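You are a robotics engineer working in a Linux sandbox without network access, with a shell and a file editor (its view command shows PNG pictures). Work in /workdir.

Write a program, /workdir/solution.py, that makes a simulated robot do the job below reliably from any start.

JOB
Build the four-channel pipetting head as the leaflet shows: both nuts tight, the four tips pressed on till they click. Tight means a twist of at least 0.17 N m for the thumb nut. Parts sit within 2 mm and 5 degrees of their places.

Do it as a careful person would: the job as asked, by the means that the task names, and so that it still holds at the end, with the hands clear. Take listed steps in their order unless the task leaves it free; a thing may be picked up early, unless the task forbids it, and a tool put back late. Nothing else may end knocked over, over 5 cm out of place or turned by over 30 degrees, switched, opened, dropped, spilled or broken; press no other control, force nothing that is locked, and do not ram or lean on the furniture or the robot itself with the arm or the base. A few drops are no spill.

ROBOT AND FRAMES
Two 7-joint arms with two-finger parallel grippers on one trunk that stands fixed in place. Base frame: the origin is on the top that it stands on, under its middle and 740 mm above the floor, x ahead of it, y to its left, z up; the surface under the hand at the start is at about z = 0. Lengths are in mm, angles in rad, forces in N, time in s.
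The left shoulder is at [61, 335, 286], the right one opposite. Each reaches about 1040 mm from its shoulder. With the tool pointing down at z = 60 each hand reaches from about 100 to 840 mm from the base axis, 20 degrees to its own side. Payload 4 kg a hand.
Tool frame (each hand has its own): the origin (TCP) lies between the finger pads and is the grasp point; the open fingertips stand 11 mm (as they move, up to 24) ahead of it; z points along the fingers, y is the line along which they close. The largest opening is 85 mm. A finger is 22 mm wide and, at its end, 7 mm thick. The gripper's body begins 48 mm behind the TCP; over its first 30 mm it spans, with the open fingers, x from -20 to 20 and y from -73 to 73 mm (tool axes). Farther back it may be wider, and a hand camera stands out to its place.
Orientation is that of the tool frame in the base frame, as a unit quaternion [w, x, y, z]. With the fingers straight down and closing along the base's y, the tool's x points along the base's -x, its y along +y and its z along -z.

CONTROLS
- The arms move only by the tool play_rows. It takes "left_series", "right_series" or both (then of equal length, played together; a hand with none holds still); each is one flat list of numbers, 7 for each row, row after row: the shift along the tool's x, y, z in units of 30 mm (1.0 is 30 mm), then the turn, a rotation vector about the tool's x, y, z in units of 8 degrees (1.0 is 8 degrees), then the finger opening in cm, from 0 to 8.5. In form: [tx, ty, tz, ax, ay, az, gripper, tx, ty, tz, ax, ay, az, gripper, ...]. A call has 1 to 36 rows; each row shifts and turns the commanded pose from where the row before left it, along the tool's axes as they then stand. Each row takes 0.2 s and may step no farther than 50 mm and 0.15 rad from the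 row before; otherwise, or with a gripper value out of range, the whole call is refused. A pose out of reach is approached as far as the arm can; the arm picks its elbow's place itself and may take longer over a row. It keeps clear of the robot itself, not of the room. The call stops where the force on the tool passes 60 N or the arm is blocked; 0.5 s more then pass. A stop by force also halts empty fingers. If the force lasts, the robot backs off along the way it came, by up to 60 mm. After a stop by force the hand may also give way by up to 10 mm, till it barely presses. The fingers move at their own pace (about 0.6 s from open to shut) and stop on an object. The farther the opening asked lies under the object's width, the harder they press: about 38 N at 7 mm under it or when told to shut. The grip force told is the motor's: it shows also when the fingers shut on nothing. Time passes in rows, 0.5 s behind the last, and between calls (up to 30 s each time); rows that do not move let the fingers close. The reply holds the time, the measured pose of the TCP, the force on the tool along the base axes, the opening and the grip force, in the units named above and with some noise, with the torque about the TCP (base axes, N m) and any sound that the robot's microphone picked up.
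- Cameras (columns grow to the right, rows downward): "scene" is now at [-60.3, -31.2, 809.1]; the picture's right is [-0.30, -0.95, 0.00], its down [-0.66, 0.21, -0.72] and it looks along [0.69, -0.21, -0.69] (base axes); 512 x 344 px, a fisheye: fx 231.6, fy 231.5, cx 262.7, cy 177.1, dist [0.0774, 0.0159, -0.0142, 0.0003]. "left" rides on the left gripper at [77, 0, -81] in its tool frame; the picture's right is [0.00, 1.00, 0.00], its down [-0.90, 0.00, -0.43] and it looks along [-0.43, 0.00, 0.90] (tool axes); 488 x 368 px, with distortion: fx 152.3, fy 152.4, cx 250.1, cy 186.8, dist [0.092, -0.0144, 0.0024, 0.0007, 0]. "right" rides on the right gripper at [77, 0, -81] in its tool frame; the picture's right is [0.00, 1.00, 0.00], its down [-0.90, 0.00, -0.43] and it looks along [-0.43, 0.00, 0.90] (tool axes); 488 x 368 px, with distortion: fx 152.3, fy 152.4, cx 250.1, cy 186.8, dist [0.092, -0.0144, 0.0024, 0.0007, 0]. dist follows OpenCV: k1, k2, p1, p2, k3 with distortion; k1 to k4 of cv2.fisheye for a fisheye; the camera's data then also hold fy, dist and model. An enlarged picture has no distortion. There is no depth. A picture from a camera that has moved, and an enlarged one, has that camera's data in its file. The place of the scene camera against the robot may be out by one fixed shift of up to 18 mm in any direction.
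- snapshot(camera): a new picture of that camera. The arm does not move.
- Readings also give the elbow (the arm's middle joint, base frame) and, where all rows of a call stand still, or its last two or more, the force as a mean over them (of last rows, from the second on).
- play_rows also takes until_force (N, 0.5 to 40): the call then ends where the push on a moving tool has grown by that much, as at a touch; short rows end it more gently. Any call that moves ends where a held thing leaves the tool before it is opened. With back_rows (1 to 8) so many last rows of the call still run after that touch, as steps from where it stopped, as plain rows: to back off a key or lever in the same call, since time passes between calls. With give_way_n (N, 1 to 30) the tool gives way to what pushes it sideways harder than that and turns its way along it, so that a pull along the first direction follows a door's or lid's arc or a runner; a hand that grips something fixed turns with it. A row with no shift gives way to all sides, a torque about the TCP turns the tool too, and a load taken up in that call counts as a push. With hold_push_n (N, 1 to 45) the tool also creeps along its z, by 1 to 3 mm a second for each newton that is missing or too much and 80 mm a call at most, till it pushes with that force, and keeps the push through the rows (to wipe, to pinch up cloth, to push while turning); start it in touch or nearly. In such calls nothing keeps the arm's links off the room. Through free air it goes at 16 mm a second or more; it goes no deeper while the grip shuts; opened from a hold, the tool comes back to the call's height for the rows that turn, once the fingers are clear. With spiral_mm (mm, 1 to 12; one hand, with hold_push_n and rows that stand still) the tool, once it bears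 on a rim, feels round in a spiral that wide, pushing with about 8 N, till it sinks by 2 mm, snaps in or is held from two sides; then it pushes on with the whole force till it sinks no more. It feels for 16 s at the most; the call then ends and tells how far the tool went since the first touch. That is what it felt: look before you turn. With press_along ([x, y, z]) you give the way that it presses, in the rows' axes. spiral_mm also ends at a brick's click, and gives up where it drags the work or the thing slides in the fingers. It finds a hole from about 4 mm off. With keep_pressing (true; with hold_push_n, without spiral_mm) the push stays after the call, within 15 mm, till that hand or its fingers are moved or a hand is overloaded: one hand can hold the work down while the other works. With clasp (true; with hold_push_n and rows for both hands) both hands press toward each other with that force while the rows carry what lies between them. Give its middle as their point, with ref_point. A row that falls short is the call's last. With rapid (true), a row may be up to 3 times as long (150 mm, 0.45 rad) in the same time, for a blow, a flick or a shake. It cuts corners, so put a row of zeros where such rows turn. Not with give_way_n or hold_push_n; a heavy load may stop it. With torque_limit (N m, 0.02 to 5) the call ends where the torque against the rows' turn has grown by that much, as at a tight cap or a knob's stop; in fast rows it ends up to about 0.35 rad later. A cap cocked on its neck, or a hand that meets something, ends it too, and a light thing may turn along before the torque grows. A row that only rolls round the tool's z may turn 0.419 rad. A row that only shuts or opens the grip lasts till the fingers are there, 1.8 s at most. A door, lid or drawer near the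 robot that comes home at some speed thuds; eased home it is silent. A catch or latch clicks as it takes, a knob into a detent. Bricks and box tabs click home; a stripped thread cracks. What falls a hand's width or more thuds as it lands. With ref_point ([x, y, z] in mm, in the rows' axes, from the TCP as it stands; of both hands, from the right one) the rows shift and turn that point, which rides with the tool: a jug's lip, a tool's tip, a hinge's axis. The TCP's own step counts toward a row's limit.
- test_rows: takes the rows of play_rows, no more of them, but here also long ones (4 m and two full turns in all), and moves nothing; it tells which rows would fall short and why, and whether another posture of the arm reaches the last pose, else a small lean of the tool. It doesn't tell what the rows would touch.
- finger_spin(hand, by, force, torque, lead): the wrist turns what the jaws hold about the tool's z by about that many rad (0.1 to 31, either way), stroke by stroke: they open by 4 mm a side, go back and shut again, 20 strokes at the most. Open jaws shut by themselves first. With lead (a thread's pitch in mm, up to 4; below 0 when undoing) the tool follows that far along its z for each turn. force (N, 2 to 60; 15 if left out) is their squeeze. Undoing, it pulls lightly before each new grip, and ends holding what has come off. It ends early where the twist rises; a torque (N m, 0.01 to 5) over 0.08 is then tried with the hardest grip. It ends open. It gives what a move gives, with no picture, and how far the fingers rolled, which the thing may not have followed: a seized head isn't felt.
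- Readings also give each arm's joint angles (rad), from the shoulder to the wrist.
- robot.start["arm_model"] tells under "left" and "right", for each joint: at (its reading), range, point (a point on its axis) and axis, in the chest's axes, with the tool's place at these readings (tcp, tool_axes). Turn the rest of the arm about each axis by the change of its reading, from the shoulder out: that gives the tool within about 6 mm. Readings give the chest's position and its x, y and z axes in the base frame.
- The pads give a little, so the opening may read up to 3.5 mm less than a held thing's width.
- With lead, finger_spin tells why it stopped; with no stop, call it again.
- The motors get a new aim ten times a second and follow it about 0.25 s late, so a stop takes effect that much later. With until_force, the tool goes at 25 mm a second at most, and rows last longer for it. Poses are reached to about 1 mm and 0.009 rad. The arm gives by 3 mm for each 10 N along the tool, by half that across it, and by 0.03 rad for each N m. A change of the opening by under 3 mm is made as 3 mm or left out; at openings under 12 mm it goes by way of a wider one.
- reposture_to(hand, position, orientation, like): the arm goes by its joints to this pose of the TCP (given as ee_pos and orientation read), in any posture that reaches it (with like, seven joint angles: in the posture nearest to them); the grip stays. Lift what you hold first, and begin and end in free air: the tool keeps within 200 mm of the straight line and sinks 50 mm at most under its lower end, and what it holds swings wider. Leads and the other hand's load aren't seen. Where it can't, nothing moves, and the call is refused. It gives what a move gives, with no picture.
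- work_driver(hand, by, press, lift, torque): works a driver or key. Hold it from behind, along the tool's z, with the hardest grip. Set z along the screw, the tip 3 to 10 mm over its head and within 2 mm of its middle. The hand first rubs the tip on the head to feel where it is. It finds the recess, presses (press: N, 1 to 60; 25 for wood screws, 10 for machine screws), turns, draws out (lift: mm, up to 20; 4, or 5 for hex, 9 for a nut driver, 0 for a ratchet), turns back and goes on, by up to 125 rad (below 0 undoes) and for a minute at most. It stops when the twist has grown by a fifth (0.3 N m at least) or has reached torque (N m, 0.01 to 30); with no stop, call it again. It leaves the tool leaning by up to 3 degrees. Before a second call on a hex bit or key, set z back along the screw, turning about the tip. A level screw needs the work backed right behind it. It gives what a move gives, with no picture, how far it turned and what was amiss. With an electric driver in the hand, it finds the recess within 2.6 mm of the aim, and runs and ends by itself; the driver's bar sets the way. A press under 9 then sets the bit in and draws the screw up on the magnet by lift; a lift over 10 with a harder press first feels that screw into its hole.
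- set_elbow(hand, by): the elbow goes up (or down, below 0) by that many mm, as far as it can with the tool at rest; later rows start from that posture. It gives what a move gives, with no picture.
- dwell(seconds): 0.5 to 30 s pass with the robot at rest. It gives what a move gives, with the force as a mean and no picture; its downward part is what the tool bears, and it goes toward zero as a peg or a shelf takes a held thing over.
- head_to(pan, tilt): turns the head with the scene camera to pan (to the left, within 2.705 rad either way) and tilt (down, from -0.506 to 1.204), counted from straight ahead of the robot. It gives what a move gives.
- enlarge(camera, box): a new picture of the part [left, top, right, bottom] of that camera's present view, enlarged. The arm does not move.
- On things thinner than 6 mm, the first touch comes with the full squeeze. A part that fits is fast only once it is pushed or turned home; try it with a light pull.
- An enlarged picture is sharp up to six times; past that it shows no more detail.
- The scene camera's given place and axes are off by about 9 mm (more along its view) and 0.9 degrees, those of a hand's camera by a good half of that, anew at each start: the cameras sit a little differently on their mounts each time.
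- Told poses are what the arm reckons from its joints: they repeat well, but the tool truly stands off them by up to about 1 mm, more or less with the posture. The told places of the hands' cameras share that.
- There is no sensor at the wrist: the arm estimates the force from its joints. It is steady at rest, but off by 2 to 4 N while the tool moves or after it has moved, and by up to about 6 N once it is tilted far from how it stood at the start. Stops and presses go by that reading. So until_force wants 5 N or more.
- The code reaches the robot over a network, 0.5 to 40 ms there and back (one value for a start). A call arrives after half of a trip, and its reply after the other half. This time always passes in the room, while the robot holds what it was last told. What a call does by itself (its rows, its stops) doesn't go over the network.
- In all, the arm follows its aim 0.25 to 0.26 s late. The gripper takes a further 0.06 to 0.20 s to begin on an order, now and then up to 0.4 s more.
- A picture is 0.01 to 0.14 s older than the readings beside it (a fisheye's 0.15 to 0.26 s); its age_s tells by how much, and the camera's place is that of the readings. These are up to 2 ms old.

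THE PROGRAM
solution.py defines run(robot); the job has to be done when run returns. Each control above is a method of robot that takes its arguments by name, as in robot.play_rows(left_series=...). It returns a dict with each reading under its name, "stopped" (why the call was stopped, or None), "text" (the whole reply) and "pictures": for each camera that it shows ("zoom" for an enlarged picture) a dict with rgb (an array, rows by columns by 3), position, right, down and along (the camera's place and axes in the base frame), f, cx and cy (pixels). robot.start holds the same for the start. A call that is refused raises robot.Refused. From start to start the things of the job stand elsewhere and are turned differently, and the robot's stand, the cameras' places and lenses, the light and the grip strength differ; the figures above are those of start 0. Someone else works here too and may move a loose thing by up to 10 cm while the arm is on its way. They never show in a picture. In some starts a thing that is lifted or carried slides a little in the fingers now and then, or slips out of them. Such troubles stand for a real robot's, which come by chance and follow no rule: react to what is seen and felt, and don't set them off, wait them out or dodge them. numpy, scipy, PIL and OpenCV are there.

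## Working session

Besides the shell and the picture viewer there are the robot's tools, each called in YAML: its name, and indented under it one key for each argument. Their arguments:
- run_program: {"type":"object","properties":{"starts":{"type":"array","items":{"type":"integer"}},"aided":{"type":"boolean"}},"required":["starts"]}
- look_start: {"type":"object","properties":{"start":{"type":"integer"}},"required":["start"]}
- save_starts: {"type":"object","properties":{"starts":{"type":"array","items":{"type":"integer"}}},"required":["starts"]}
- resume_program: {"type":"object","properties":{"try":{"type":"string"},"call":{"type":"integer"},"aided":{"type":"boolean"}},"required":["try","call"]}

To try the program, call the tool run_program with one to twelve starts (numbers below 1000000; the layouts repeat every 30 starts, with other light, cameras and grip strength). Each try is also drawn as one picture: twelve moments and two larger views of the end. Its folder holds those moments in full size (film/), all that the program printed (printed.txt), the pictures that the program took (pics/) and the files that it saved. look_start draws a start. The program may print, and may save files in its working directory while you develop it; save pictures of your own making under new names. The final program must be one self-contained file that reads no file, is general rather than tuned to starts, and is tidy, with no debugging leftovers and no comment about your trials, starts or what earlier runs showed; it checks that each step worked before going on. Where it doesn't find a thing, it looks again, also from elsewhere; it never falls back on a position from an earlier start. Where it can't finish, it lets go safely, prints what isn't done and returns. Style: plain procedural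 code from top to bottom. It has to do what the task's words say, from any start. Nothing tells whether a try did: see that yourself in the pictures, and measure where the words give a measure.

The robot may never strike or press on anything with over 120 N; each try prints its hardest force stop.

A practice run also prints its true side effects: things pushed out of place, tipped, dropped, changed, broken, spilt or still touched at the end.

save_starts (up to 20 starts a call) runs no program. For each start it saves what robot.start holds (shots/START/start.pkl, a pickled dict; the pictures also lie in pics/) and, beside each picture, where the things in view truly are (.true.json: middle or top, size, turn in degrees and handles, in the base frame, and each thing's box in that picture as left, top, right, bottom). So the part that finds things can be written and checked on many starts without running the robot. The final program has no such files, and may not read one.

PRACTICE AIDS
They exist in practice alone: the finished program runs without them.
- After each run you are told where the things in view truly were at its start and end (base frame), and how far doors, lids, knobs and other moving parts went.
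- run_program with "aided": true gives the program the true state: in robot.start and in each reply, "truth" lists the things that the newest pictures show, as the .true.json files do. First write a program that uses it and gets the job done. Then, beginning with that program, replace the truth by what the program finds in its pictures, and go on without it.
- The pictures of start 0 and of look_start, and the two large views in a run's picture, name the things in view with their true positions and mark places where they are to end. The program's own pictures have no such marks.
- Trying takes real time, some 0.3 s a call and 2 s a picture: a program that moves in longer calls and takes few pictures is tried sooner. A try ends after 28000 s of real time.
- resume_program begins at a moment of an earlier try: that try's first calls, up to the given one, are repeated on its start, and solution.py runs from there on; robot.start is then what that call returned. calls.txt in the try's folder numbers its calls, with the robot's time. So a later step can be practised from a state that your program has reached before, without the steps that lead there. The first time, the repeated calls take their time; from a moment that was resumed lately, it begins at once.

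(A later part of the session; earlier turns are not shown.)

```bash
cd /workdir; d=$(ls -d runs/* | tail -1); cat $d/printed.txt | cut -c1-260
```

```text
piston seen [-0.82  1.76  0.  ] 0.69 0.62
   grip [275.5 129.8  85.9] F [1.0, 0.6, -0.3] open 8.0 37.6 None []
   hold [-0.15  0.   80.56] seen [ 0.26  0.37 80.04] [-5.92 -3.71 -0.02] 0.46
   hover piston err [-0.19 -0.09 -0.4 ] [329.5  -2.9 115.5] F [0.9, -0.2, -0.5] open 8.0 38.0 None []
   lower [-0.29  0.41  8.3 ] [329.4  -2.4 102.2] F [-0.3, 2.1, 0.5] open 8.0 38.0 stopped in row 10 (left hand): the force on the tool changed by as much as was asked; the commanded pose now lies on the row's line, as far along as the tool got ["stopped in row
   open [329.4  -2.4 102.1] F [0.1, 1.9, 0.0] open 24.4 0.0 None []
piston seen [-0.73  2.29  0.  ] 0.7 0.65
   grip [280.2 170.8  86.1] F [0.3, 1.1, 1.0] open 8.0 37.8 None []
   hold [-0.41  0.   80.76] seen [ 0.65  1.18 80.74] [-10.83   3.66   0.04] 0.62
   hover piston err [ 0.32 -0.23  0.7 ] [330.  -30.3 116.8] F [1.3, 1.5, 0.2] open 8.0 37.9 None []
   lower [-0.38 -0.23  7.9 ] [329.3 -30.3 102. ] F [1.2, 2.1, 1.1] open 8.0 37.3 stopped in row 11 (left hand): the force on the tool changed by as much as was asked; the commanded pose now lies on the row's line, as far along as the tool got ["stopped in row 
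   open [329.7 -30.3 102. ] F [1.7, 1.3, 0.9] open 24.4 0.0 None []
piston seen [-0.98  2.04  0.  ] 0.7 0.67
   grip [284.4 213.   86.8] F [1.2, 0.5, -1.1] open 8.0 38.1 None []
   hold [-0.35  0.   81.46] seen [ 1.4   1.23 80.25] [-18.34   4.97   0.06] 0.55
   hover piston err [-0.07 -0.18 -0.4 ] [329.6 -57.2 116.4] F [0.2, 1.3, -0.4] open 8.0 37.5 None []
   lower [ 0.03 -0.28  7.8 ] [329.7 -57.3 102.6] F [0.6, 1.5, 0.6] open 8.0 37.3 stopped in row 11 (left hand): the force on the tool changed by as much as was asked; the commanded pose now lies on the row's line, as far along as the tool got ["stopped in row 
   open [329.7 -57.3 102.6] F [0.6, 1.2, 0.0] open 24.4 0.1 None []
piston seen [-1.01  1.5   0.  ] 0.68 0.69
   grip [289.2 254.2  85.6] F [-0.5, 1.5, -0.6] open 8.0 38.2 None []
   hold [-0.38  0.   80.26] seen [ 0.63  1.29 79.84] [-15.95   4.95  -0.04] 0.55
   hover piston err [-0.06  0.44  0.6 ] [329.6 -83.6 116.2] F [0.4, 1.3, -0.5] open 8.0 38.0 None []
   lower [ 0.34 -0.36  7.8 ] [330.  -84.4 101.4] F [-0.8, 0.3, -0.3] open 8.0 37.6 stopped in row 12 (left hand): the force on the tool changed by as much as was asked; the commanded pose now lies on the row's line, as far along as the tool got ["stopped in ro
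   open [329.9 -84.4 101.4] F [-0.8, 0.1, -0.7] open 24.4 0.1 None []
guide seen [-0.66  1.97  0.  ] 0.67 0.73
   grip [467.9 225.8  36.2] F [0.1, 1.5, -0.4] open 30.0 37.4 None []
   hold [ 0.42  0.   20.86] seen [ 0.8   1.26 21.31] [-0.31  3.46 -5.7 ] 0.75
   hover guide err [-0.38  0.84  0.1 ] [329.3 -41.9 167.8] F [-0.8, 0.3, -1.2] open 30.0 37.5 None []
   lower [-0.18 -0.06 -0.4 ] [329.5 -42.8 132.8] F [0.7, 0.2, -0.8] open 30.0 36.7 None []
   lower [ 0.22 -0.16 -0.5 ] [329.9 -42.9 112.7] F [0.5, -1.3, -0.6] open 30.0 37.2 None []
   lower [ 0.02 -0.06  3.1 ] [329.7 -42.8  84.3] F [-0.2, 1.3, 5.5] open 30.0 37.4 None []
   open [329.6 -42.8  84.2] F [0.5, 0.3, 0.0] open 44.8 0.3 None []
ring seen [-0.02  2.23  0.  ] 0.75 0.67
   grip [447.  -56.3  27.1] F [0.4, 0.6, 0.1] open 15.9 32.9 None []
   hold [ 0.46  0.   25.76] seen [-0.31  0.35 27.04] [-4.01 -8.9   0.05] 0.55
   hover ring err [-0.09  0.   -0.4 ] [329.6  -2.2 131.7] F [0.8, 1.2, -0.7] open 15.9 32.7 None []
   lower [-0.89 -0.3  -0.2 ] [328.8  -2.5 115.9] F [0.7, 0.5, 0.1] open 15.9 32.3 None []
   lower [ 0.01 -0.3   3.  ] [329.7  -2.5  97.1] F [0.0, 1.7, 0.6] open 15.9 33.0 stopped in row 6 (left hand): the force on the tool changed by as much as was asked; the commanded pose now lies on the row's line, as far along as the tool got ["stopped in row 
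   open [329.7  -2.5  97. ] F [0.2, 1.6, 0.0] open 30.0 0.1 None []
ring seen [-0.47  1.87  0.  ] 0.71 0.64
   grip [483.4  49.2  27.4] F [0.8, 1.5, -0.3] open 15.9 26.0 None []
   hold [ 0.18  0.   26.06] seen [-0.48  0.37 27.11] [-11.88   3.09   0.01] 0.55
   hover ring err [-0.48 -0.01 -0.5 ] [329.2 -29.5 131.9] F [0.0, 1.3, -0.5] open 15.9 25.9 None []
   lower [-0.28 -0.11 -0.1 ] [329.4 -29.6 116.3] F [1.3, 0.8, 0.3] open 15.9 25.4 None []
   lower [ 0.12 -0.21  2.9 ] [329.8 -29.7  97.3] F [0.5, 3.6, 6.9] open 15.9 25.9 None []
   open [329.5 -29.6  97.3] F [0.5, 2.0, -0.1] open 29.6 0.1 None []
cylinder seen [1.52 0.74 0.  ] 0.61 0.77
   grip [229.1 -54.5  43.4] F [0.7, 0.9, 0.8] open 15.6 27.3 None []
   hold [ 0.36  0.   44.66] seen [-1.91 -0.3  45.49] [ -4.07 -11.53  -0.01] 0.69
   hover cylinder err [-0.29  0.15 -0.3 ] [331.8  -4.  148.1] F [0.7, 1.8, -0.8] open 15.6 27.1 None []
   lower [ 0.01  0.15 -0.1 ] [332.1  -4.  131.3] F [0.8, 0.8, 0.5] open 15.6 27.2 None []
   lower [0.21 0.35 3.1 ] [332.3  -3.8 122.5] F [0.5, -1.1, 7.9] open 15.6 26.7 None []
   open [332.2  -3.8 122.4] F [0.9, 0.5, 0.0] open 29.6 0.1 None []
cylinder seen [1.97 0.59 0.  ] 0.63 0.76
   grip [ 419.4 -156.7   42.7] F [1.1, 1.8, -0.9] open 15.6 26.2 None []
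   hold [ 0.08  0.   43.96] seen [-1.72 -0.22 44.02] [  1.16 -17.48   0.02] 0.69
   hover cylinder err [ 0.01 -0.63 -0.3 ] [332.  -31.5 147.4] F [-0.3, 1.4, -1.2] open 15.6 25.8 None []
   lower [ 0.61 -0.13  0.2 ] [332.6 -31.  130.9] F [0.3, 1.9, -0.7] open 15.6 26.2 None []
   lower [0.21 0.37 3.1 ] [332.2 -30.5 121.8] F [-0.4, 1.5, 0.2] open 15.6 25.8 stopped in row 3 (right hand): the force on the tool changed by as much as was asked; the commanded pose now lies on the row's line, as far along as the tool got ["stopped in row 3
   open [332.2 -30.5 121.7] F [-0.2, 1.4, -0.5] open 30.0 0.2 None []
clamp seen [-0.35  1.98  0.  ] 0.64 0.75
   grip [515.5 187.5  36. ] F [0.0, -0.1, 0.3] open 30.0 37.9 None []
   hold [-0.51  0.   20.66] seen [-0.16  1.28 21.89] [0.03 2.75 0.3 ] 0.71
   hover clamp err [0.22 0.17 0.1 ] [329.9 -43.5 167.6] F [0.0, 1.2, -0.1] open 30.0 37.3 None []
   lower [-0.08 -0.03 -1.1 ] [329.6 -43.7 155.2] F [1.0, 1.3, -0.4] open 30.0 37.5 None []
   lower [ 0.12 -0.33  2.5 ] [329.8 -44.  141.8] F [-0.7, 0.8, 3.5] open 30.0 38.0 None []
   open [329.8 -43.8 141.9] F [0.6, 0.1, 0.6] open 44.8 0.2 None []
nut seen [ 0.04 -1.07  0.  ] 0.57 0.6
   grip [ 236.6 -174.    25.2] F [1.5, 0.9, -1.2] open 23.6 29.5 None []
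   hold [-0.47  0.   26.46] seen [-0.19  0.27 25.9 ] [-2.7  -0.08 -0.01] 0.53
   hover nut err [0.12 0.12 0.2 ] [ 331.8 -121.7  170.9] F [1.0, 1.2, -0.2] open 23.6 29.7 None []
   lower [-0.98 -0.88  1.  ] [ 330.7 -122.7  158.5] F [-1.5, -0.3, 1.6] open 23.6 29.3 None []
```

```bash
cd /workdir && ls -la . src dev runs
```

```text
.:
total 60
drwxr-xr-x  8 agent agent  4096 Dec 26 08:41 .
drwxr-xr-x 22 root  root   4096 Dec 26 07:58 ..
drwxr-xr-x  2 agent agent  4096 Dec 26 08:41 dev
drwxr-xr-x  2 agent agent  4096 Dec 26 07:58 pics
drwxr-xr-x 13 agent agent  4096 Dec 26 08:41 runs
drwxr-xr-x 22 agent agent  4096 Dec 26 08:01 shots
-rw-r--r--  1 agent agent 23173 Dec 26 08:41 solution.py
drwxr-xr-x  2 agent agent  4096 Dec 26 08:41 src
drwxr-xr-x  3 agent agent  4096 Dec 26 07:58 start0

dev:
total 76
drwxr-xr-x 2 agent agent 4096 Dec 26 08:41 .
drwxr-xr-x 8 agent agent 4096 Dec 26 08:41 ..
-rwxr-xr-x 1 agent agent   44 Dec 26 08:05 b.sh
-rw-r--r-- 1 agent agent  280 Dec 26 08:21 cal_left.npy
-rw-r--r-- 1 agent agent  280 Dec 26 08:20 cal_right.npy
-rw-r--r-- 1 agent agent 1600 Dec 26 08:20 calbase.py
-rw-r--r-- 1 agent agent  769 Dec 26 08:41 dbg.py
-rw-r--r-- 1 agent agent 3366 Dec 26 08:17 meas.py
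-rw-r--r-- 1 agent agent  628 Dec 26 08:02 mont.py
-rw-r--r-- 1 agent agent  978 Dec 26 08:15 ortho.py
-rw-r--r-- 1 agent agent 1166 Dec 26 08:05 t1.py
-rw-r--r-- 1 agent agent 1009 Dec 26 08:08 t2.py
-rw-r--r-- 1 agent agent 1069 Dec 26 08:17 t3.py
-rw-r--r-- 1 agent agent 1549 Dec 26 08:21 t4.py
-rw-r--r-- 1 agent agent 2903 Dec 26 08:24 t5.py
-rw-r--r-- 1 agent agent 1509 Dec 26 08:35 t6.py
-rw-r--r-- 1 agent agent 4869 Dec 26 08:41 t7.py
-rw-r--r-- 1 agent agent 2154 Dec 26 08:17 xlib.py

runs:
total 52
drwxr-xr-x 13 agent agent 4096 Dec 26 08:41 .
drwxr-xr-x  8 agent agent 4096 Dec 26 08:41 ..
drwxr-xr-x  4 agent agent 4096 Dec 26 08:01 002_start0
drwxr-xr-x  4 agent agent 4096 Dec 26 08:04 003_start0
drwxr-xr-x  4 agent agent 4096 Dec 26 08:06 004_start0
drwxr-xr-x  4 agent agent 4096 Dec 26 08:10 005_start0
drwxr-xr-x  4 agent agent 4096 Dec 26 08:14 006_start0
drwxr-xr-x  4 agent agent 4096 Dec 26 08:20 007_start0
drwxr-xr-x  4 agent agent 4096 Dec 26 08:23 008_start0
drwxr-xr-x  4 agent agent 4096 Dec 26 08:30 009_start0
drwxr-xr-x  4 agent agent 4096 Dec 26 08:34 010_start0
drwxr-xr-x  4 agent agent 4096 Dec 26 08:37 011_start0
drwxr-xr-x  5 agent agent 4096 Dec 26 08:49 012_start0

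src:
total 32
drwxr-xr-x 2 agent agent  4096 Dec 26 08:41 .
drwxr-xr-x 8 agent agent  4096 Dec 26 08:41 ..
-rw-r--r-- 1 agent agent  2829 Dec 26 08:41 a_head.py
-rw-r--r-- 1 agent agent  2289 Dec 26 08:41 b_motion.py
-rw-r--r-- 1 agent agent 12417 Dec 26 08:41 c_vision.py
```

```bash
cd /workdir && cat src/a_head.py src/b_motion.py src/c_vision.py
```

```text
"""Builds the four-channel pipetting head. Lengths are in mm, angles in rad, poses are 4 x 4 matrices."""
from types import SimpleNamespace

import cv2
import numpy as np
from scipy.spatial.transform import Rotation

HANDS = ("left", "right")
SIDE = {"left": 1, "right": -1}
UP = np.array([0.0, 0.0, 1.0])

# The head, measured from the middle of its foot plate: x runs along the row of channels.
CHANNELS = (-40.5, -13.5, 13.5, 40.5)
STUDS = (-78.0, 78.0)
BLOCK_TOP, STUD_TOP, PISTON_TOP = 30.0, 141.5, 101.0
SEAT = {"piston": 18.0, "guide": 61.0, "ring": 69.0, "cylinder": 78.0, "clamp": 119.3, "nut": 127.3, "tip": 128.0}
RACK_TOP = 12.0
RACK_PLACES = (-63.0, -21.0, 21.0, 63.0)

# Round parts as (radius, height) outlines, from the foot outward, up and in again.
PROFILE = {
    "piston": [(0, 0), (7, 0), (7, 16), (4, 16), (4, 80.5), (2.6, 83), (0, 83)],
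    "ring": [(4.3, 0.8), (5, 0), (7.6, 0), (7.6, 9), (5, 9), (4.3, 8.2)],
    "cylinder": [(0, 32), (4.3, 32), (4.3, 1), (5.3, 0), (8, 0), (8, 41), (4.4, 41), (4.4, 55.5), (3, 63.3), (0, 63.3)],
    "nut": [(3, 0.9), (3.9, 0), (8, 0), (8, 4), (11.9, 4), (11.9, 14), (3.1, 14)],
    "tip": [(0, 16), (4.7, 16), (4.7, 0), (6.2, 0), (6.2, 16), (5.6, 16), (4.9, 42), (0.8, 84), (0, 84)],
    "stud": [(0, 30), (6.3, 30), (6.3, 61), (4.4, 61), (4.4, 118.5), (3.6, 119.3), (3, 119.3), (3, 140.3), (2, 141.5),
             (0, 141.5)],
}
PLATE_HOLES = {"guide": (5.6, 6.0), "clamp": (5.4, 3.8)}


class Trouble(Exception):
    """A step went wrong; the job may try it again."""


# ---------------------------------------------------------------- geometry

def frame(position=(0, 0, 0), turn=(0, 0, 0)):
    pose = np.eye(4)
    pose[:3, :3] = Rotation.from_rotvec(turn).as_matrix()
    pose[:3, 3] = position
    return pose


def inverse(pose):
    back = np.eye(4)
    back[:3, :3] = pose[:3, :3].T
    back[:3, 3] = -pose[:3, 3] @ pose[:3, :3]
    return back


def apply(pose, points):
    return np.asarray(points, float) @ pose[:3, :3].T + pose[:3, 3]


def shifted(pose, by):
    moved = pose.copy()
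    moved[:3, 3] += by
    return moved


def turn_of(pose):
    return Rotation.from_matrix(pose[:3, :3]).as_rotvec()


def unit(vectors):
    return vectors / (np.linalg.norm(vectors, axis=-1, keepdims=True) + 1e-12)


def heading(vector):
    return np.arctan2(vector[1], vector[0])


def tilt_of(pose):
    return np.arccos(np.clip(pose[2, 2], -1, 1))


def blend(start, end, share):
    pose = start @ frame(turn=share * turn_of(inverse(start) @ end))
    pose[:3, 3] = start[:3, 3] + share * (end[:3, 3] - start[:3, 3])
    return pose


def tool_pose(position, yaw, lean=0.0):
    """Fingers down; at yaw 0 the camera is on the robot's side, and a positive lean lowers the camera."""
    return frame(position, (0, 0, yaw)) @ frame(turn=(0, np.pi - lean, 0))


# ---------------------------------------------------------------- moving the hands

def measured(job, hand):
    w, x, y, z = job.reading[hand + "_orientation"]
    return frame(job.reading[hand + "_ee_pos"], Rotation.from_quat([x, y, z, w]).as_rotvec())


def rows_for(job, hand, path):
    rows, at = [], job.aim[hand]
    for pose in path:
        step = inverse(at) @ pose
        rows += [*(step[:3, 3] / 30), *(turn_of(step) / np.radians(8)), job.opening[hand] / 10]
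        at = pose
    return [float(value) for value in rows]


def play(job, hand, path, rest=0, **options):
    """Plays a row for each pose, then still rows. Tells why the robot stopped, or None."""
    path = list(path) + [path[-1] if len(path) else job.aim[hand]] * rest
    for first in range(0, len(path), 36):
        part = path[first:first + 36]
        job.reading = job.robot.play_rows(**{hand + "_series": rows_for(job, hand, part)}, **options)
        job.aim[hand] = part[-1]
        if job.reading["stopped"]:
            job.aim[hand] = measured(job, hand)
            return job.reading["stopped"]
    return None


def line(start, end, step=40.0, turn=0.12):
    """Poses along a straight way, gently begun and ended."""
    way = np.linalg.norm(end[:3, 3] - start[:3, 3])
    angle = np.linalg.norm(turn_of(inverse(start) @ end))
    count = int(np.ceil(max(way / step, angle / turn, 0.01)))
    shares = np.cumsum([0.4, *[1] * (count - 1), 0.6 if count == 1 else 0.8, *([0.3] * (count > 1))])
    return [blend(start, end, share) for share in shares / shares[-1]]


def move(job, hand, *goals, step=40.0, rest=0):
    """Goes through free air by way of the goals."""
    path, at = [], job.aim[hand]
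    for goal in goals:
        path += line(at, goal, step)
        at = goal
    stopped = play(job, hand, path, rest)
    now = measured(job, hand)
    off = inverse(at) @ now
    far = np.linalg.norm(off[:3, 3]) > 4 or np.linalg.norm(turn_of(off)) > 0.03
    if far or rest:
        job.aim[hand] = blend(at, now, 1.0 if far else 0.4)
    if stopped or far:
        raise Trouble(f"the {hand} hand did not get to {np.round(at[:3, 3])} ({stopped})")


def set_fingers(job, hand, opening):
    job.opening[hand] = opening
    play(job, hand, [], 3)
    return job.reading[hand + "_opening"]


# ---------------------------------------------------------------- pictures

def make_view(rgb, camera, told, f, centre):
    """A pinhole picture; told is the camera's pose as the robot reckons it."""
    light = cv2.GaussianBlur(np.log(rgb.astype(np.float32) + 12), (0, 0), 0.8)
    return SimpleNamespace(rgb=rgb, light=light, camera=camera, told=told, f=f, centre=np.array(centre, float), field={})


def told_pose(picture):
    pose = np.eye(4)
    pose[:3] = np.transpose([picture[key] for key in ("right", "down", "along", "position")])
    return frame(pose[:3, 3], turn_of(pose))


def enlarge(job, camera, box):
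    picture = job.robot.enlarge(camera=camera, box=[float(edge) for edge in box])["pictures"]["zoom"]
    return make_view(picture["rgb"], camera, told_pose(picture), picture["f"], (picture["cx"], picture["cy"]))


def camera_pose(job, view):
    return view.told @ job.correction[view.camera]


def project(job, view, points):
    local = apply(inverse(camera_pose(job, view)), points)
    return local[..., :2] / np.maximum(local[..., 2:], 1.0) * view.f + view.centre


def look_at(job, hand, point, width):
    """An enlarged picture of the hand's camera, about so many mm wide around the point."""
    lens = job.robot.start["pictures"][hand]
    height, span = lens["rgb"].shape[:2]
    local = apply(inverse(measured(job, hand) @ job.mount[hand] @ job.correction[hand]), point)
    local[2] = max(local[2], 20.0)
    matrix = np.array([[lens["f"], 0, lens["cx"]], [0, lens["fy"], lens["cy"]], [0, 0, 1]])
    pixel = cv2.projectPoints(local[None], np.zeros(3), np.zeros(3), matrix, np.array(lens["dist"], float))[0].ravel()
    half = np.clip(width / 2 * lens["f"] / local[2], span / 12, span / 2.05) * np.array([1, height / span])
    pixel = np.clip(pixel, half, [span, height] - half)
    return enlarge(job, hand, [*(pixel - half), *(pixel + half)])


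# ---------------------------------------------------------------- outlines
# An outline is an array of rows (point, tangent, shade). Shade 1 means that the picture is darker to the tangent's
# left, seen from above; 0 that either side may be.

def circle(centre, radius, gap, shade=0):
    count = max(10, int(2 * np.pi * radius / gap))
    angle = np.arange(count) * 2 * np.pi / count
    cos, sin, zero = np.cos(angle), np.sin(angle), np.zeros(count)
    return np.column_stack([centre + radius * np.column_stack([cos, sin, zero]), -sin, cos, zero, zero + shade])


def segment(start, end, gap, shade=0):
    start, end = np.array(start, float), np.array(end, float)
    count = max(1, int(np.linalg.norm(end - start) / gap))
    points = start + (np.arange(count)[:, None] + 0.5) / count * (end - start)
    return np.column_stack([points, np.tile([*unit(end - start), shade], (count, 1))])


def slab_outline(length, width, low, high, eye, gap, shade=0):
    """The top edges of a slab and the foot of each side that faces the eye."""
    edges = []
    for x, y in ((1, 0), (0, 1), (-1, 0), (0, -1)):
        middle = np.array([x * length, y * width, 0]) / 2
        half = np.array([-y * (length - 9), x * (width - 9), 0]) / 2
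        facing = (eye - middle) @ [x, y, 0] > 0
        if facing and low is not None:
            edges.append(segment(middle - half + low * UP, middle + half + low * UP, gap, shade))
        edges.append(segment(middle - half + high * UP, middle + half + high * UP, gap, 0 if facing else shade))
    return np.vstack(edges)


def section_of(profile):
    section = np.zeros((1500, 130), np.uint8)
    cv2.fillPoly(section, [np.round(np.array(profile) * 10).astype(np.int32) + [0, 10]], 1)
    section = cv2.copyMakeBorder(section, 0, 0, 2, 0, cv2.BORDER_REFLECT)
    return cv2.erode(section, np.ones((3, 3), np.uint8))[:, 2:]


SECTION = {kind: section_of(profile) for kind, profile in PROFILE.items()}


def round_outline(kind, eye, gap):
    """The rims and flanks of a round part that the eye can see."""
    profile = np.array(PROFILE[kind], float)
    edges = []
    for before, here, after in zip(np.roll(profile, 1, 0), profile, np.roll(profile, -1, 0)):
        if here[0] > 0 and unit(here - before) @ unit(after - here) < 0.9:
            edges.append(circle(here[1] * UP, here[0], gap))
        wide, rise = after - here
        if rise > 2:
            cosine = (here[0] + wide / rise * (eye[2] - here[1])) / max(np.hypot(*eye[:2]), 1e-6)
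            for sign in (-1, 1) * bool(abs(cosine) < 1):
                angle = heading(eye) + sign * np.arccos(cosine)
                out = np.array([np.cos(angle), np.sin(angle), 0])
                steep = np.linalg.norm(np.cross(unit(eye - here[1] * UP), UP))
                edges.append(segment(here[0] * out + here[1] * UP, after[0] * out + after[1] * UP, gap / max(steep, 0.2)))
    edges = np.vstack(edges)
    rays = edges[:, None, :3] + unit(eye - edges[:, None, :3]) * np.geomspace(0.4, 90, 36)[:, None]
    across = np.clip(np.hypot(rays[..., 0], rays[..., 1]) * 10 + 0.5, 0, 129).astype(int)
    along = np.clip(rays[..., 2] * 10 + 10.5, 0, 1499).astype(int)
    return edges[~SECTION[kind][along, across].any(axis=1)]


def outline(kind, eye, gap):
    """What an eye at this place, in the thing's own frame, sees of it."""
    if kind in PROFILE:
        return round_outline(kind, eye, gap)
    if kind in PLATE_HOLES:
        channel, stud = PLATE_HOLES[kind]
        holes = [circle([x, 0, 8], stud if x in STUDS else channel, gap) for x in CHANNELS + STUDS]
        return np.vstack([slab_outline(184, 30, 0, 8, eye, 2 * gap), *holes])
    if kind == "rack":
        return slab_outline(180, 100, 0, RACK_TOP, eye, 2 * gap, 1)
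    holes = [circle([x, 0, BLOCK_TOP], 7.95, gap, 1) for x in CHANNELS]
    block = slab_outline(184, 36, None, BLOCK_TOP, eye, 2 * gap)
    return np.vstack([slab_outline(229.7, 79.7, 0, 6.7, eye, 2 * gap, 1), block, *holes])


def placed_outline(job, view, kind, pose, pixels=3.0):
    """The outline in the base frame, with points some pixels apart, and the unit normals in the picture."""
    eye = apply(inverse(pose), camera_pose(job, view)[:3, 3])
    depth = apply(inverse(camera_pose(job, view)), pose[:3, 3])[2]
    edges = outline(kind, eye, max(0.5, pixels * depth / view.f))
    points = apply(pose, edges[:, :3])
    along = unit(project(job, view, points + 0.01 * edges[:, 3:6] @ pose[:3, :3].T) - project(job, view, points))
    return points, along[:, ::-1] * [-1, 1], edges[:, 6]


# ---------------------------------------------------------------- matching outlines to pictures

def edge_field(view, blur):
    """For each pixel the direction of its edge as (cos, sin) of twice the angle, of length 0 where there is none."""
    if blur not in view.field:
        dx = cv2.Sobel(view.light, cv2.CV_32F, 1, 0, scale=1 / 8)
        dy = cv2.Sobel(view.light, cv2.CV_32F, 0, 1, scale=1 / 8)
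        xx, yy, xy = (dx * dx).sum(2), (dy * dy).sum(2), (dx * dy).sum(2)
        floor = 6 * np.median((xx + yy)[view.rgb.any(axis=2)]) + 0.012 ** 2
        field = np.dstack([xx - yy, 2 * xy]) / (xx + yy + floor)[..., None]
        field = cv2.GaussianBlur(field, (0, 0), blur)
        field[[0, -1]] = field[:, [0, -1]] = 0
        view.field[blur] = field
    return view.field[blur]


def edge_scores(job, view, kind, pose, shifts, blur=1.0):
    """How well the picture shows the outline, from 0 to 1, for each shift of the pose."""
    points, normals, _ = placed_outline(job, view, kind, pose, 2 + 2 * blur)
    field = edge_field(view, blur)
    pixels = np.rint(project(job, view, points + np.asarray(shifts)[:, None])).astype(int)
    seen = field[np.clip(pixels[..., 1], 0, field.shape[0] - 1), np.clip(pixels[..., 0], 0, field.shape[1] - 1)]
    double = np.column_stack([normals[:, 0] ** 2 - normals[:, 1] ** 2, 2 * normals[:, 0] * normals[:, 1]])
    return (seen * double).sum(axis=2).mean(axis=1)


def search(job, views, kind, poses, reach, axes=((1, 0, 0), (0, 1, 0))):
    """The best of the poses, each shifted within reach along the axes, and its score."""
    best = (-1.0, poses[0])
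    size = min(apply(inverse(camera_pose(job, view)), poses[0][:3, 3])[2] / view.f for view in views)
    pitch = max(size, reach / 20)
    blur = float(max(1, round(0.6 * pitch / size)))
    steps = np.arange(-np.ceil(reach / pitch), np.ceil(reach / pitch) + 1) * pitch
    shifts = np.stack(np.meshgrid(*[steps] * len(axes)), -1).reshape(-1, len(axes)) @ np.array(axes, float)
    shifts = shifts[np.linalg.norm(shifts, axis=1) <= reach + 1e-6]
    for pose in poses:
        scores = np.mean([edge_scores(job, view, kind, pose, shifts, blur) for view in views], axis=0)
        if scores.max() > best[0]:
            best = (float(scores.max()), shifted(pose, shifts[scores.argmax()]))
    return best[1], best[0]


def nearest_edges(view, pixels, normals, shade, reach):
    """How far along each normal the picture's edge lies, in pixels, and how much that is to be trusted."""
    steps = np.arange(-reach - 1, reach + 1.01, 0.5)
    strip = 0
    for aside in (-1.5, 0, 1.5):
        spots = (pixels + aside * normals[:, ::-1] * [1, -1])[:, None] + steps[:, None] * normals[:, None]
        strip = strip + cv2.remap(view.light, spots.astype(np.float32), None, cv2.INTER_CUBIC, None, cv2.BORDER_REPLICATE) / 3
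    change = strip[:, 2:] - strip[:, :-2]
    strength = np.where(shade[:, None] * change.sum(axis=2) < 0, 0, np.linalg.norm(change, axis=2))
    left, middle, right = strength[:, :-2], strength[:, 1:-1], strength[:, 2:]
    merit = np.where((middle > left) & (middle >= right), np.sqrt(middle) * np.exp(-0.85 * (steps[2:-2] / reach) ** 2), 0)
    pick = np.arange(len(pixels)), merit.argmax(axis=1)
    offset = steps[2:-2][pick[1]] + (left - right)[pick] / np.minimum((left - 2 * middle + right)[pick], -1e-9) / 4
    inside = np.all((pixels > 3) & (pixels < np.array(view.rgb.shape[1::-1]) - 4), axis=1)
    trust = inside * (merit[pick] > 0) * (middle[pick] > 0.02) * np.minimum(middle[pick] / 0.08, 1)
    return np.where(trust > 0, offset, 0), trust


def fit(job, views, kind, pose, free, reaches=(5, 3, 2, 2), calibrate=False):
    """Fits the pose to the pictures' edges. free lists the twists (shift, turn about the thing's origin) allowed,
    each as long as it is likely to be. With calibrate, the camera's place on its mount is fitted too.
    Gives the pose and the share of the outline that lies on edges."""
    free = np.array(free, float).reshape(-1, 6)
    mount = np.diag([8, 8, 8, 0.012, 0.012, 0.012]) if calibrate else np.zeros((0, 6))
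    total = np.zeros(len(free) + len(mount))
    for reach in reaches:
        slopes, offsets, trusts = [], [], []
        for view in views:
            points, normals, shade = placed_outline(job, view, kind, pose)
            pixels = project(job, view, points)
            offset, trust = nearest_edges(view, pixels, normals, shade, reach)
            camera = camera_pose(job, view)
            flows = [twist[:3] + np.cross(twist[3:], points - pose[:3, 3]) for twist in free]
            flows += [-camera[:3, :3] @ twist[:3] - np.cross(camera[:3, :3] @ twist[3:], points - camera[:3, 3])
                      for twist in mount]
            slopes.append(((project(job, view, points + 1e-3 * np.array(flows)) - pixels) * normals).sum(axis=2).T / 1e-3)
            offsets.append(offset)
            trusts.append(trust)
        slope, offset, trust = np.vstack(slopes), np.concatenate(offsets), np.concatenate(trusts)
        change = np.zeros(len(total))
        for _ in range(8):
            weight = trust / (1 + ((offset - slope @ change) / max(0.6, reach / 4)) ** 2)
            change = np.linalg.solve(slope.T @ (slope * weight[:, None]) + 4 * np.eye(len(total)),
                                     slope.T @ (weight * offset) - 4 * total)
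        total += change
        twist = change[:len(free)] @ free
        pose = shifted(frame(pose[:3, 3], twist[3:]) @ shifted(pose, -pose[:3, 3]), twist[:3])
        if calibrate:
            twist = change[len(free):] @ mount
            job.correction[views[0].camera] = job.correction[views[0].camera] @ frame(twist[:3], twist[3:])
    return pose, float(np.mean((trust > 0) & (np.abs(offset - slope @ change) < 1.0)))


def twists(shifts=(), turns=()):
    return [[*shift, 0, 0, 0] for shift in shifts] + [[0, 0, 0, *turn] for turn in turns]


SLIDE = twists([(5, 0, 0), (0, 5, 0)])
SLIDE_AND_TURN = SLIDE + twists(turns=[(0, 0, 0.1)])
```

```bash
cd /workdir && cat dev/t7.py dev/dbg.py dev/b.sh
```

```text
def begin(robot):
    job=SimpleNamespace(robot=robot,reading=robot.start,aim={},opening={},mount={},correction={})
    for h in HANDS:
        job.aim[h]=measured(job,h);job.opening[h]=85
        job.mount[h]=inverse(job.aim[h])@told_pose(robot.start['pictures'][h])
    job.base={}
    for h in HANDS:
        x=np.load(f'/workdir/dev/cal_{h}.npy')
        job.correction[h]=frame(x[12:15],x[15:18]/1000)
        job.base[h]=frame([x[0],x[1],x[6]-30],[0,0,np.radians(x[3])])
    return job
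rad=np.radians
def state(job,h,tag):
    r=job.reading;print('  ',tag,np.array(r[h+'_ee_pos']),'F',r[h+'_ft_force'],'open',r[h+'_opening'],r[h+'_finger_force'],r['stopped'],[l for l in r['text'].split('\n') if not l.startswith(('left_','right_','chest','head','clock','left joints','right joints'))])
GR={'piston':(81,24,0),'ring':(25.5,30,9),'cylinder':(45,30,9),'nut':(26.5,40,17),'tip':(48,26,4),'guide':(21,44,23),'clamp':(21,44,23)}
def pick(job,h,kind,xy,z,yaw,pyaw=0):
    up,wide,tight=GR[kind];job.opening[h]=wide
    dz=job.base[h][2,3]
    pose=frame([*xy,z+dz],[0,0,rad(pyaw)])
    at=job.aim[h]
    hover=tool_pose([*xy,z+up+(50 if kind!='tip' else 70)],rad(yaw))
    move(job,h,shifted(at,[0,0,250-at[2,3]]),shifted(hover,[0,0,250-hover[2,3]]),hover,rest=3)
    plate=kind in PLATE_HOLES
    v=look_at(job,h,pose[:3,3]+[0,0,max(p[1] for p in PROFILE[kind])/2 if not plate else 8],200 if plate else 90 if up>30 else 50)
    p,s=search(job,[v],kind,[pose],4)
    p,q=fit(job,[v],kind,p,SLIDE_AND_TURN if plate else SLIDE)
    print(kind,'seen',p[:3,3]-pose[:3,3],round(s,2),round(q,2));show(job,v,[(kind,p)],kind)
    if plate: yaw+=np.degrees(heading(p[:3,0])-rad(pyaw)+np.pi)%360-180
    g=tool_pose(p[:3,3]+[0,0,up],rad(yaw))
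    move(job,h,shifted(g,[0,0,15]),g,step=15,rest=2)
    set_fingers(job,h,tight);state(job,h,'grip')
    hold=inverse(measured(job,h))@p;hold[1,3]=0
    move(job,h,shifted(job.aim[h],[0,0,25]),step=10,rest=2)
    v=look_at(job,h,(measured(job,h)@hold)[:3,3]+[0,0,max(p[1] for p in PROFILE[kind])/2 if not plate else 8],200 if plate else 110 if up>30 else 50)
    T=v.told@inverse(job.mount[h]);p0=T@hold
    p,q=fit(job,[v],kind,p0,twists([T[:3,0]*2,T[:3,1]*2,T[:3,2]*2],[T[:3,1]*.03,T[:3,0]*.03]+([T[:3,2]*.03] if plate else [])))
    d=inverse(T)@p;print('   hold',hold[:3,3],'seen',d[:3,3],turn_of(d@inverse(hold))*1000,round(q,2));show(job,v,[(kind,p)],kind+' held')
    return hold
def put(job,h,kind,hold,x,yaw,top):
    B=job.base[h];at=job.aim[h]
    R=tool_pose([0,0,0],heading(B[:3,0])+rad(yaw-90))
    seat=apply(B,[x,0,SEAT[kind]])
    goal=shifted(R,seat-R[:3,:3]@hold[:3,3])
    hover=shifted(goal,[0,0,top-SEAT[kind]+4])
    move(job,h,shifted(at,[0,0,250-at[2,3]]),shifted(hover,[0,0,250-hover[2,3]]),shifted(hover,[0,0,10]),rest=2)
    move(job,h,hover,rest=2);state(job,h,f'hover {kind} err {measured(job,h)[:3,3]-hover[:3,3]}')
    return goal
def lower(job,h,goal,force=8,step=2,**kw):
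    n=int(np.ceil(np.linalg.norm(goal[:3,3]-job.aim[h][:3,3])/step));a=job.aim[h]
    play(job,h,[blend(a,goal,(i+1)/n) for i in range(n)],until_force=force,**kw)
    state(job,h,f'lower {measured(job,h)[:3,3]-goal[:3,3]}')
def leave(job,h,kind):
    set_fingers(job,h,GR[kind][1]);state(job,h,'open')
    at=job.aim[h];move(job,h,shifted(at,[0,0,20]),shifted(at,[0,0,255-at[2,3]]))
def park(job,h): move(job,h,shifted(job.aim[h],[0,0,10]),tool_pose([350,SIDE[h]*350,280],SIDE[h]*np.pi/2))
def run(robot):
    job=begin(robot)
    for h in HANDS: park(job,h)
    h='left'
    for x,xy in zip(CHANNELS[::-1],[(276,128),(281,169),(286,211),(291,253)]):
        hold=pick(job,h,'piston',xy,4,83);g=put(job,h,'piston',hold,x,90,30)
        lower(job,h,shifted(g,[0,0,-6]));leave(job,h,'piston')
    hold=pick(job,h,'guide',(469,223),14,52,52);g=put(job,h,'guide',hold,0,90,141.5)
    for z in (50,30,-2): lower(job,h,shifted(g,[0,0,z]),10,3)
    leave(job,h,'guide')
    for x,xy in zip(CHANNELS[::-1],[(447,-59),(484,47),(161,266)][:2]):
        hold=pick(job,h,'ring',xy,0,60);g=put(job,h,'ring',hold,x,90,101)
        lower(job,h,shifted(g,[0,0,20]));lower(job,h,shifted(g,[0,0,-2]),step=4);leave(job,h,'ring')
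    park(job,h);h='right'
    for x,xy,yaw in zip(CHANNELS[::-1],[(228,-55),(418,-157)],(-90,-70)):
        hold=pick(job,h,'cylinder',xy,0,yaw);g=put(job,h,'cylinder',hold,x,-90,101)
        lower(job,h,shifted(g,[0,0,10]));lower(job,h,shifted(g,[0,0,-2]),step=4);leave(job,h,'cylinder')
    park(job,h);h='left'
    hold=pick(job,h,'clamp',(516,186),14,52,52);g=put(job,h,'clamp',hold,0,90,141.5)
    for z in (15,-2): lower(job,h,shifted(g,[0,0,z]),10,2)
    leave(job,h,'clamp')
    park(job,h);h='right'
    hold=pick(job,h,'nut',(237,-173.4),0,-90);g=put(job,h,'nut',hold,-78,-90,141.5)
    lower(job,h,shifted(g,[0,0,5]),6,1)
    robot.head_to(pan=0,tilt=1.0);robot.enlarge(camera='scene',box=[230,110,320,200])
# ---- dev helpers
import pickle,os
np.set_printoptions(precision=2,suppress=True,linewidth=220)
_N=[0]
def overlay(job,view,items,scale=1.5):
    im=cv2.resize((255*(view.rgb/255.)**.6).astype('u1'),None,fx=scale,fy=scale,interpolation=cv2.INTER_CUBIC)
    for kind,pose in items:
        P=placed_outline(job,view,kind,pose,4)[0]
        for u,v in (project(job,view,P)+.5)*scale-.5:
            if 0<=u<im.shape[1]-1 and 0<=v<im.shape[0]-1: im[int(round(v)),int(round(u))]=(255,0,255);im[int(v):int(v)+2,int(u):int(u)+2]=(255,0,255)
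    return im
def show(job,view,items,tag):
    _N[0]+=1;im=overlay(job,view,items);cv2.putText(im,tag,(5,20),0,.6,(255,255,0),2)
    os.makedirs('dbg',exist_ok=True);cv2.imwrite(f'dbg/{_N[0]:03d}_{tag.split()[0]}.jpg',im[...,::-1])
#!/bin/bash
cat "$@" > /workdir/solution.py
```

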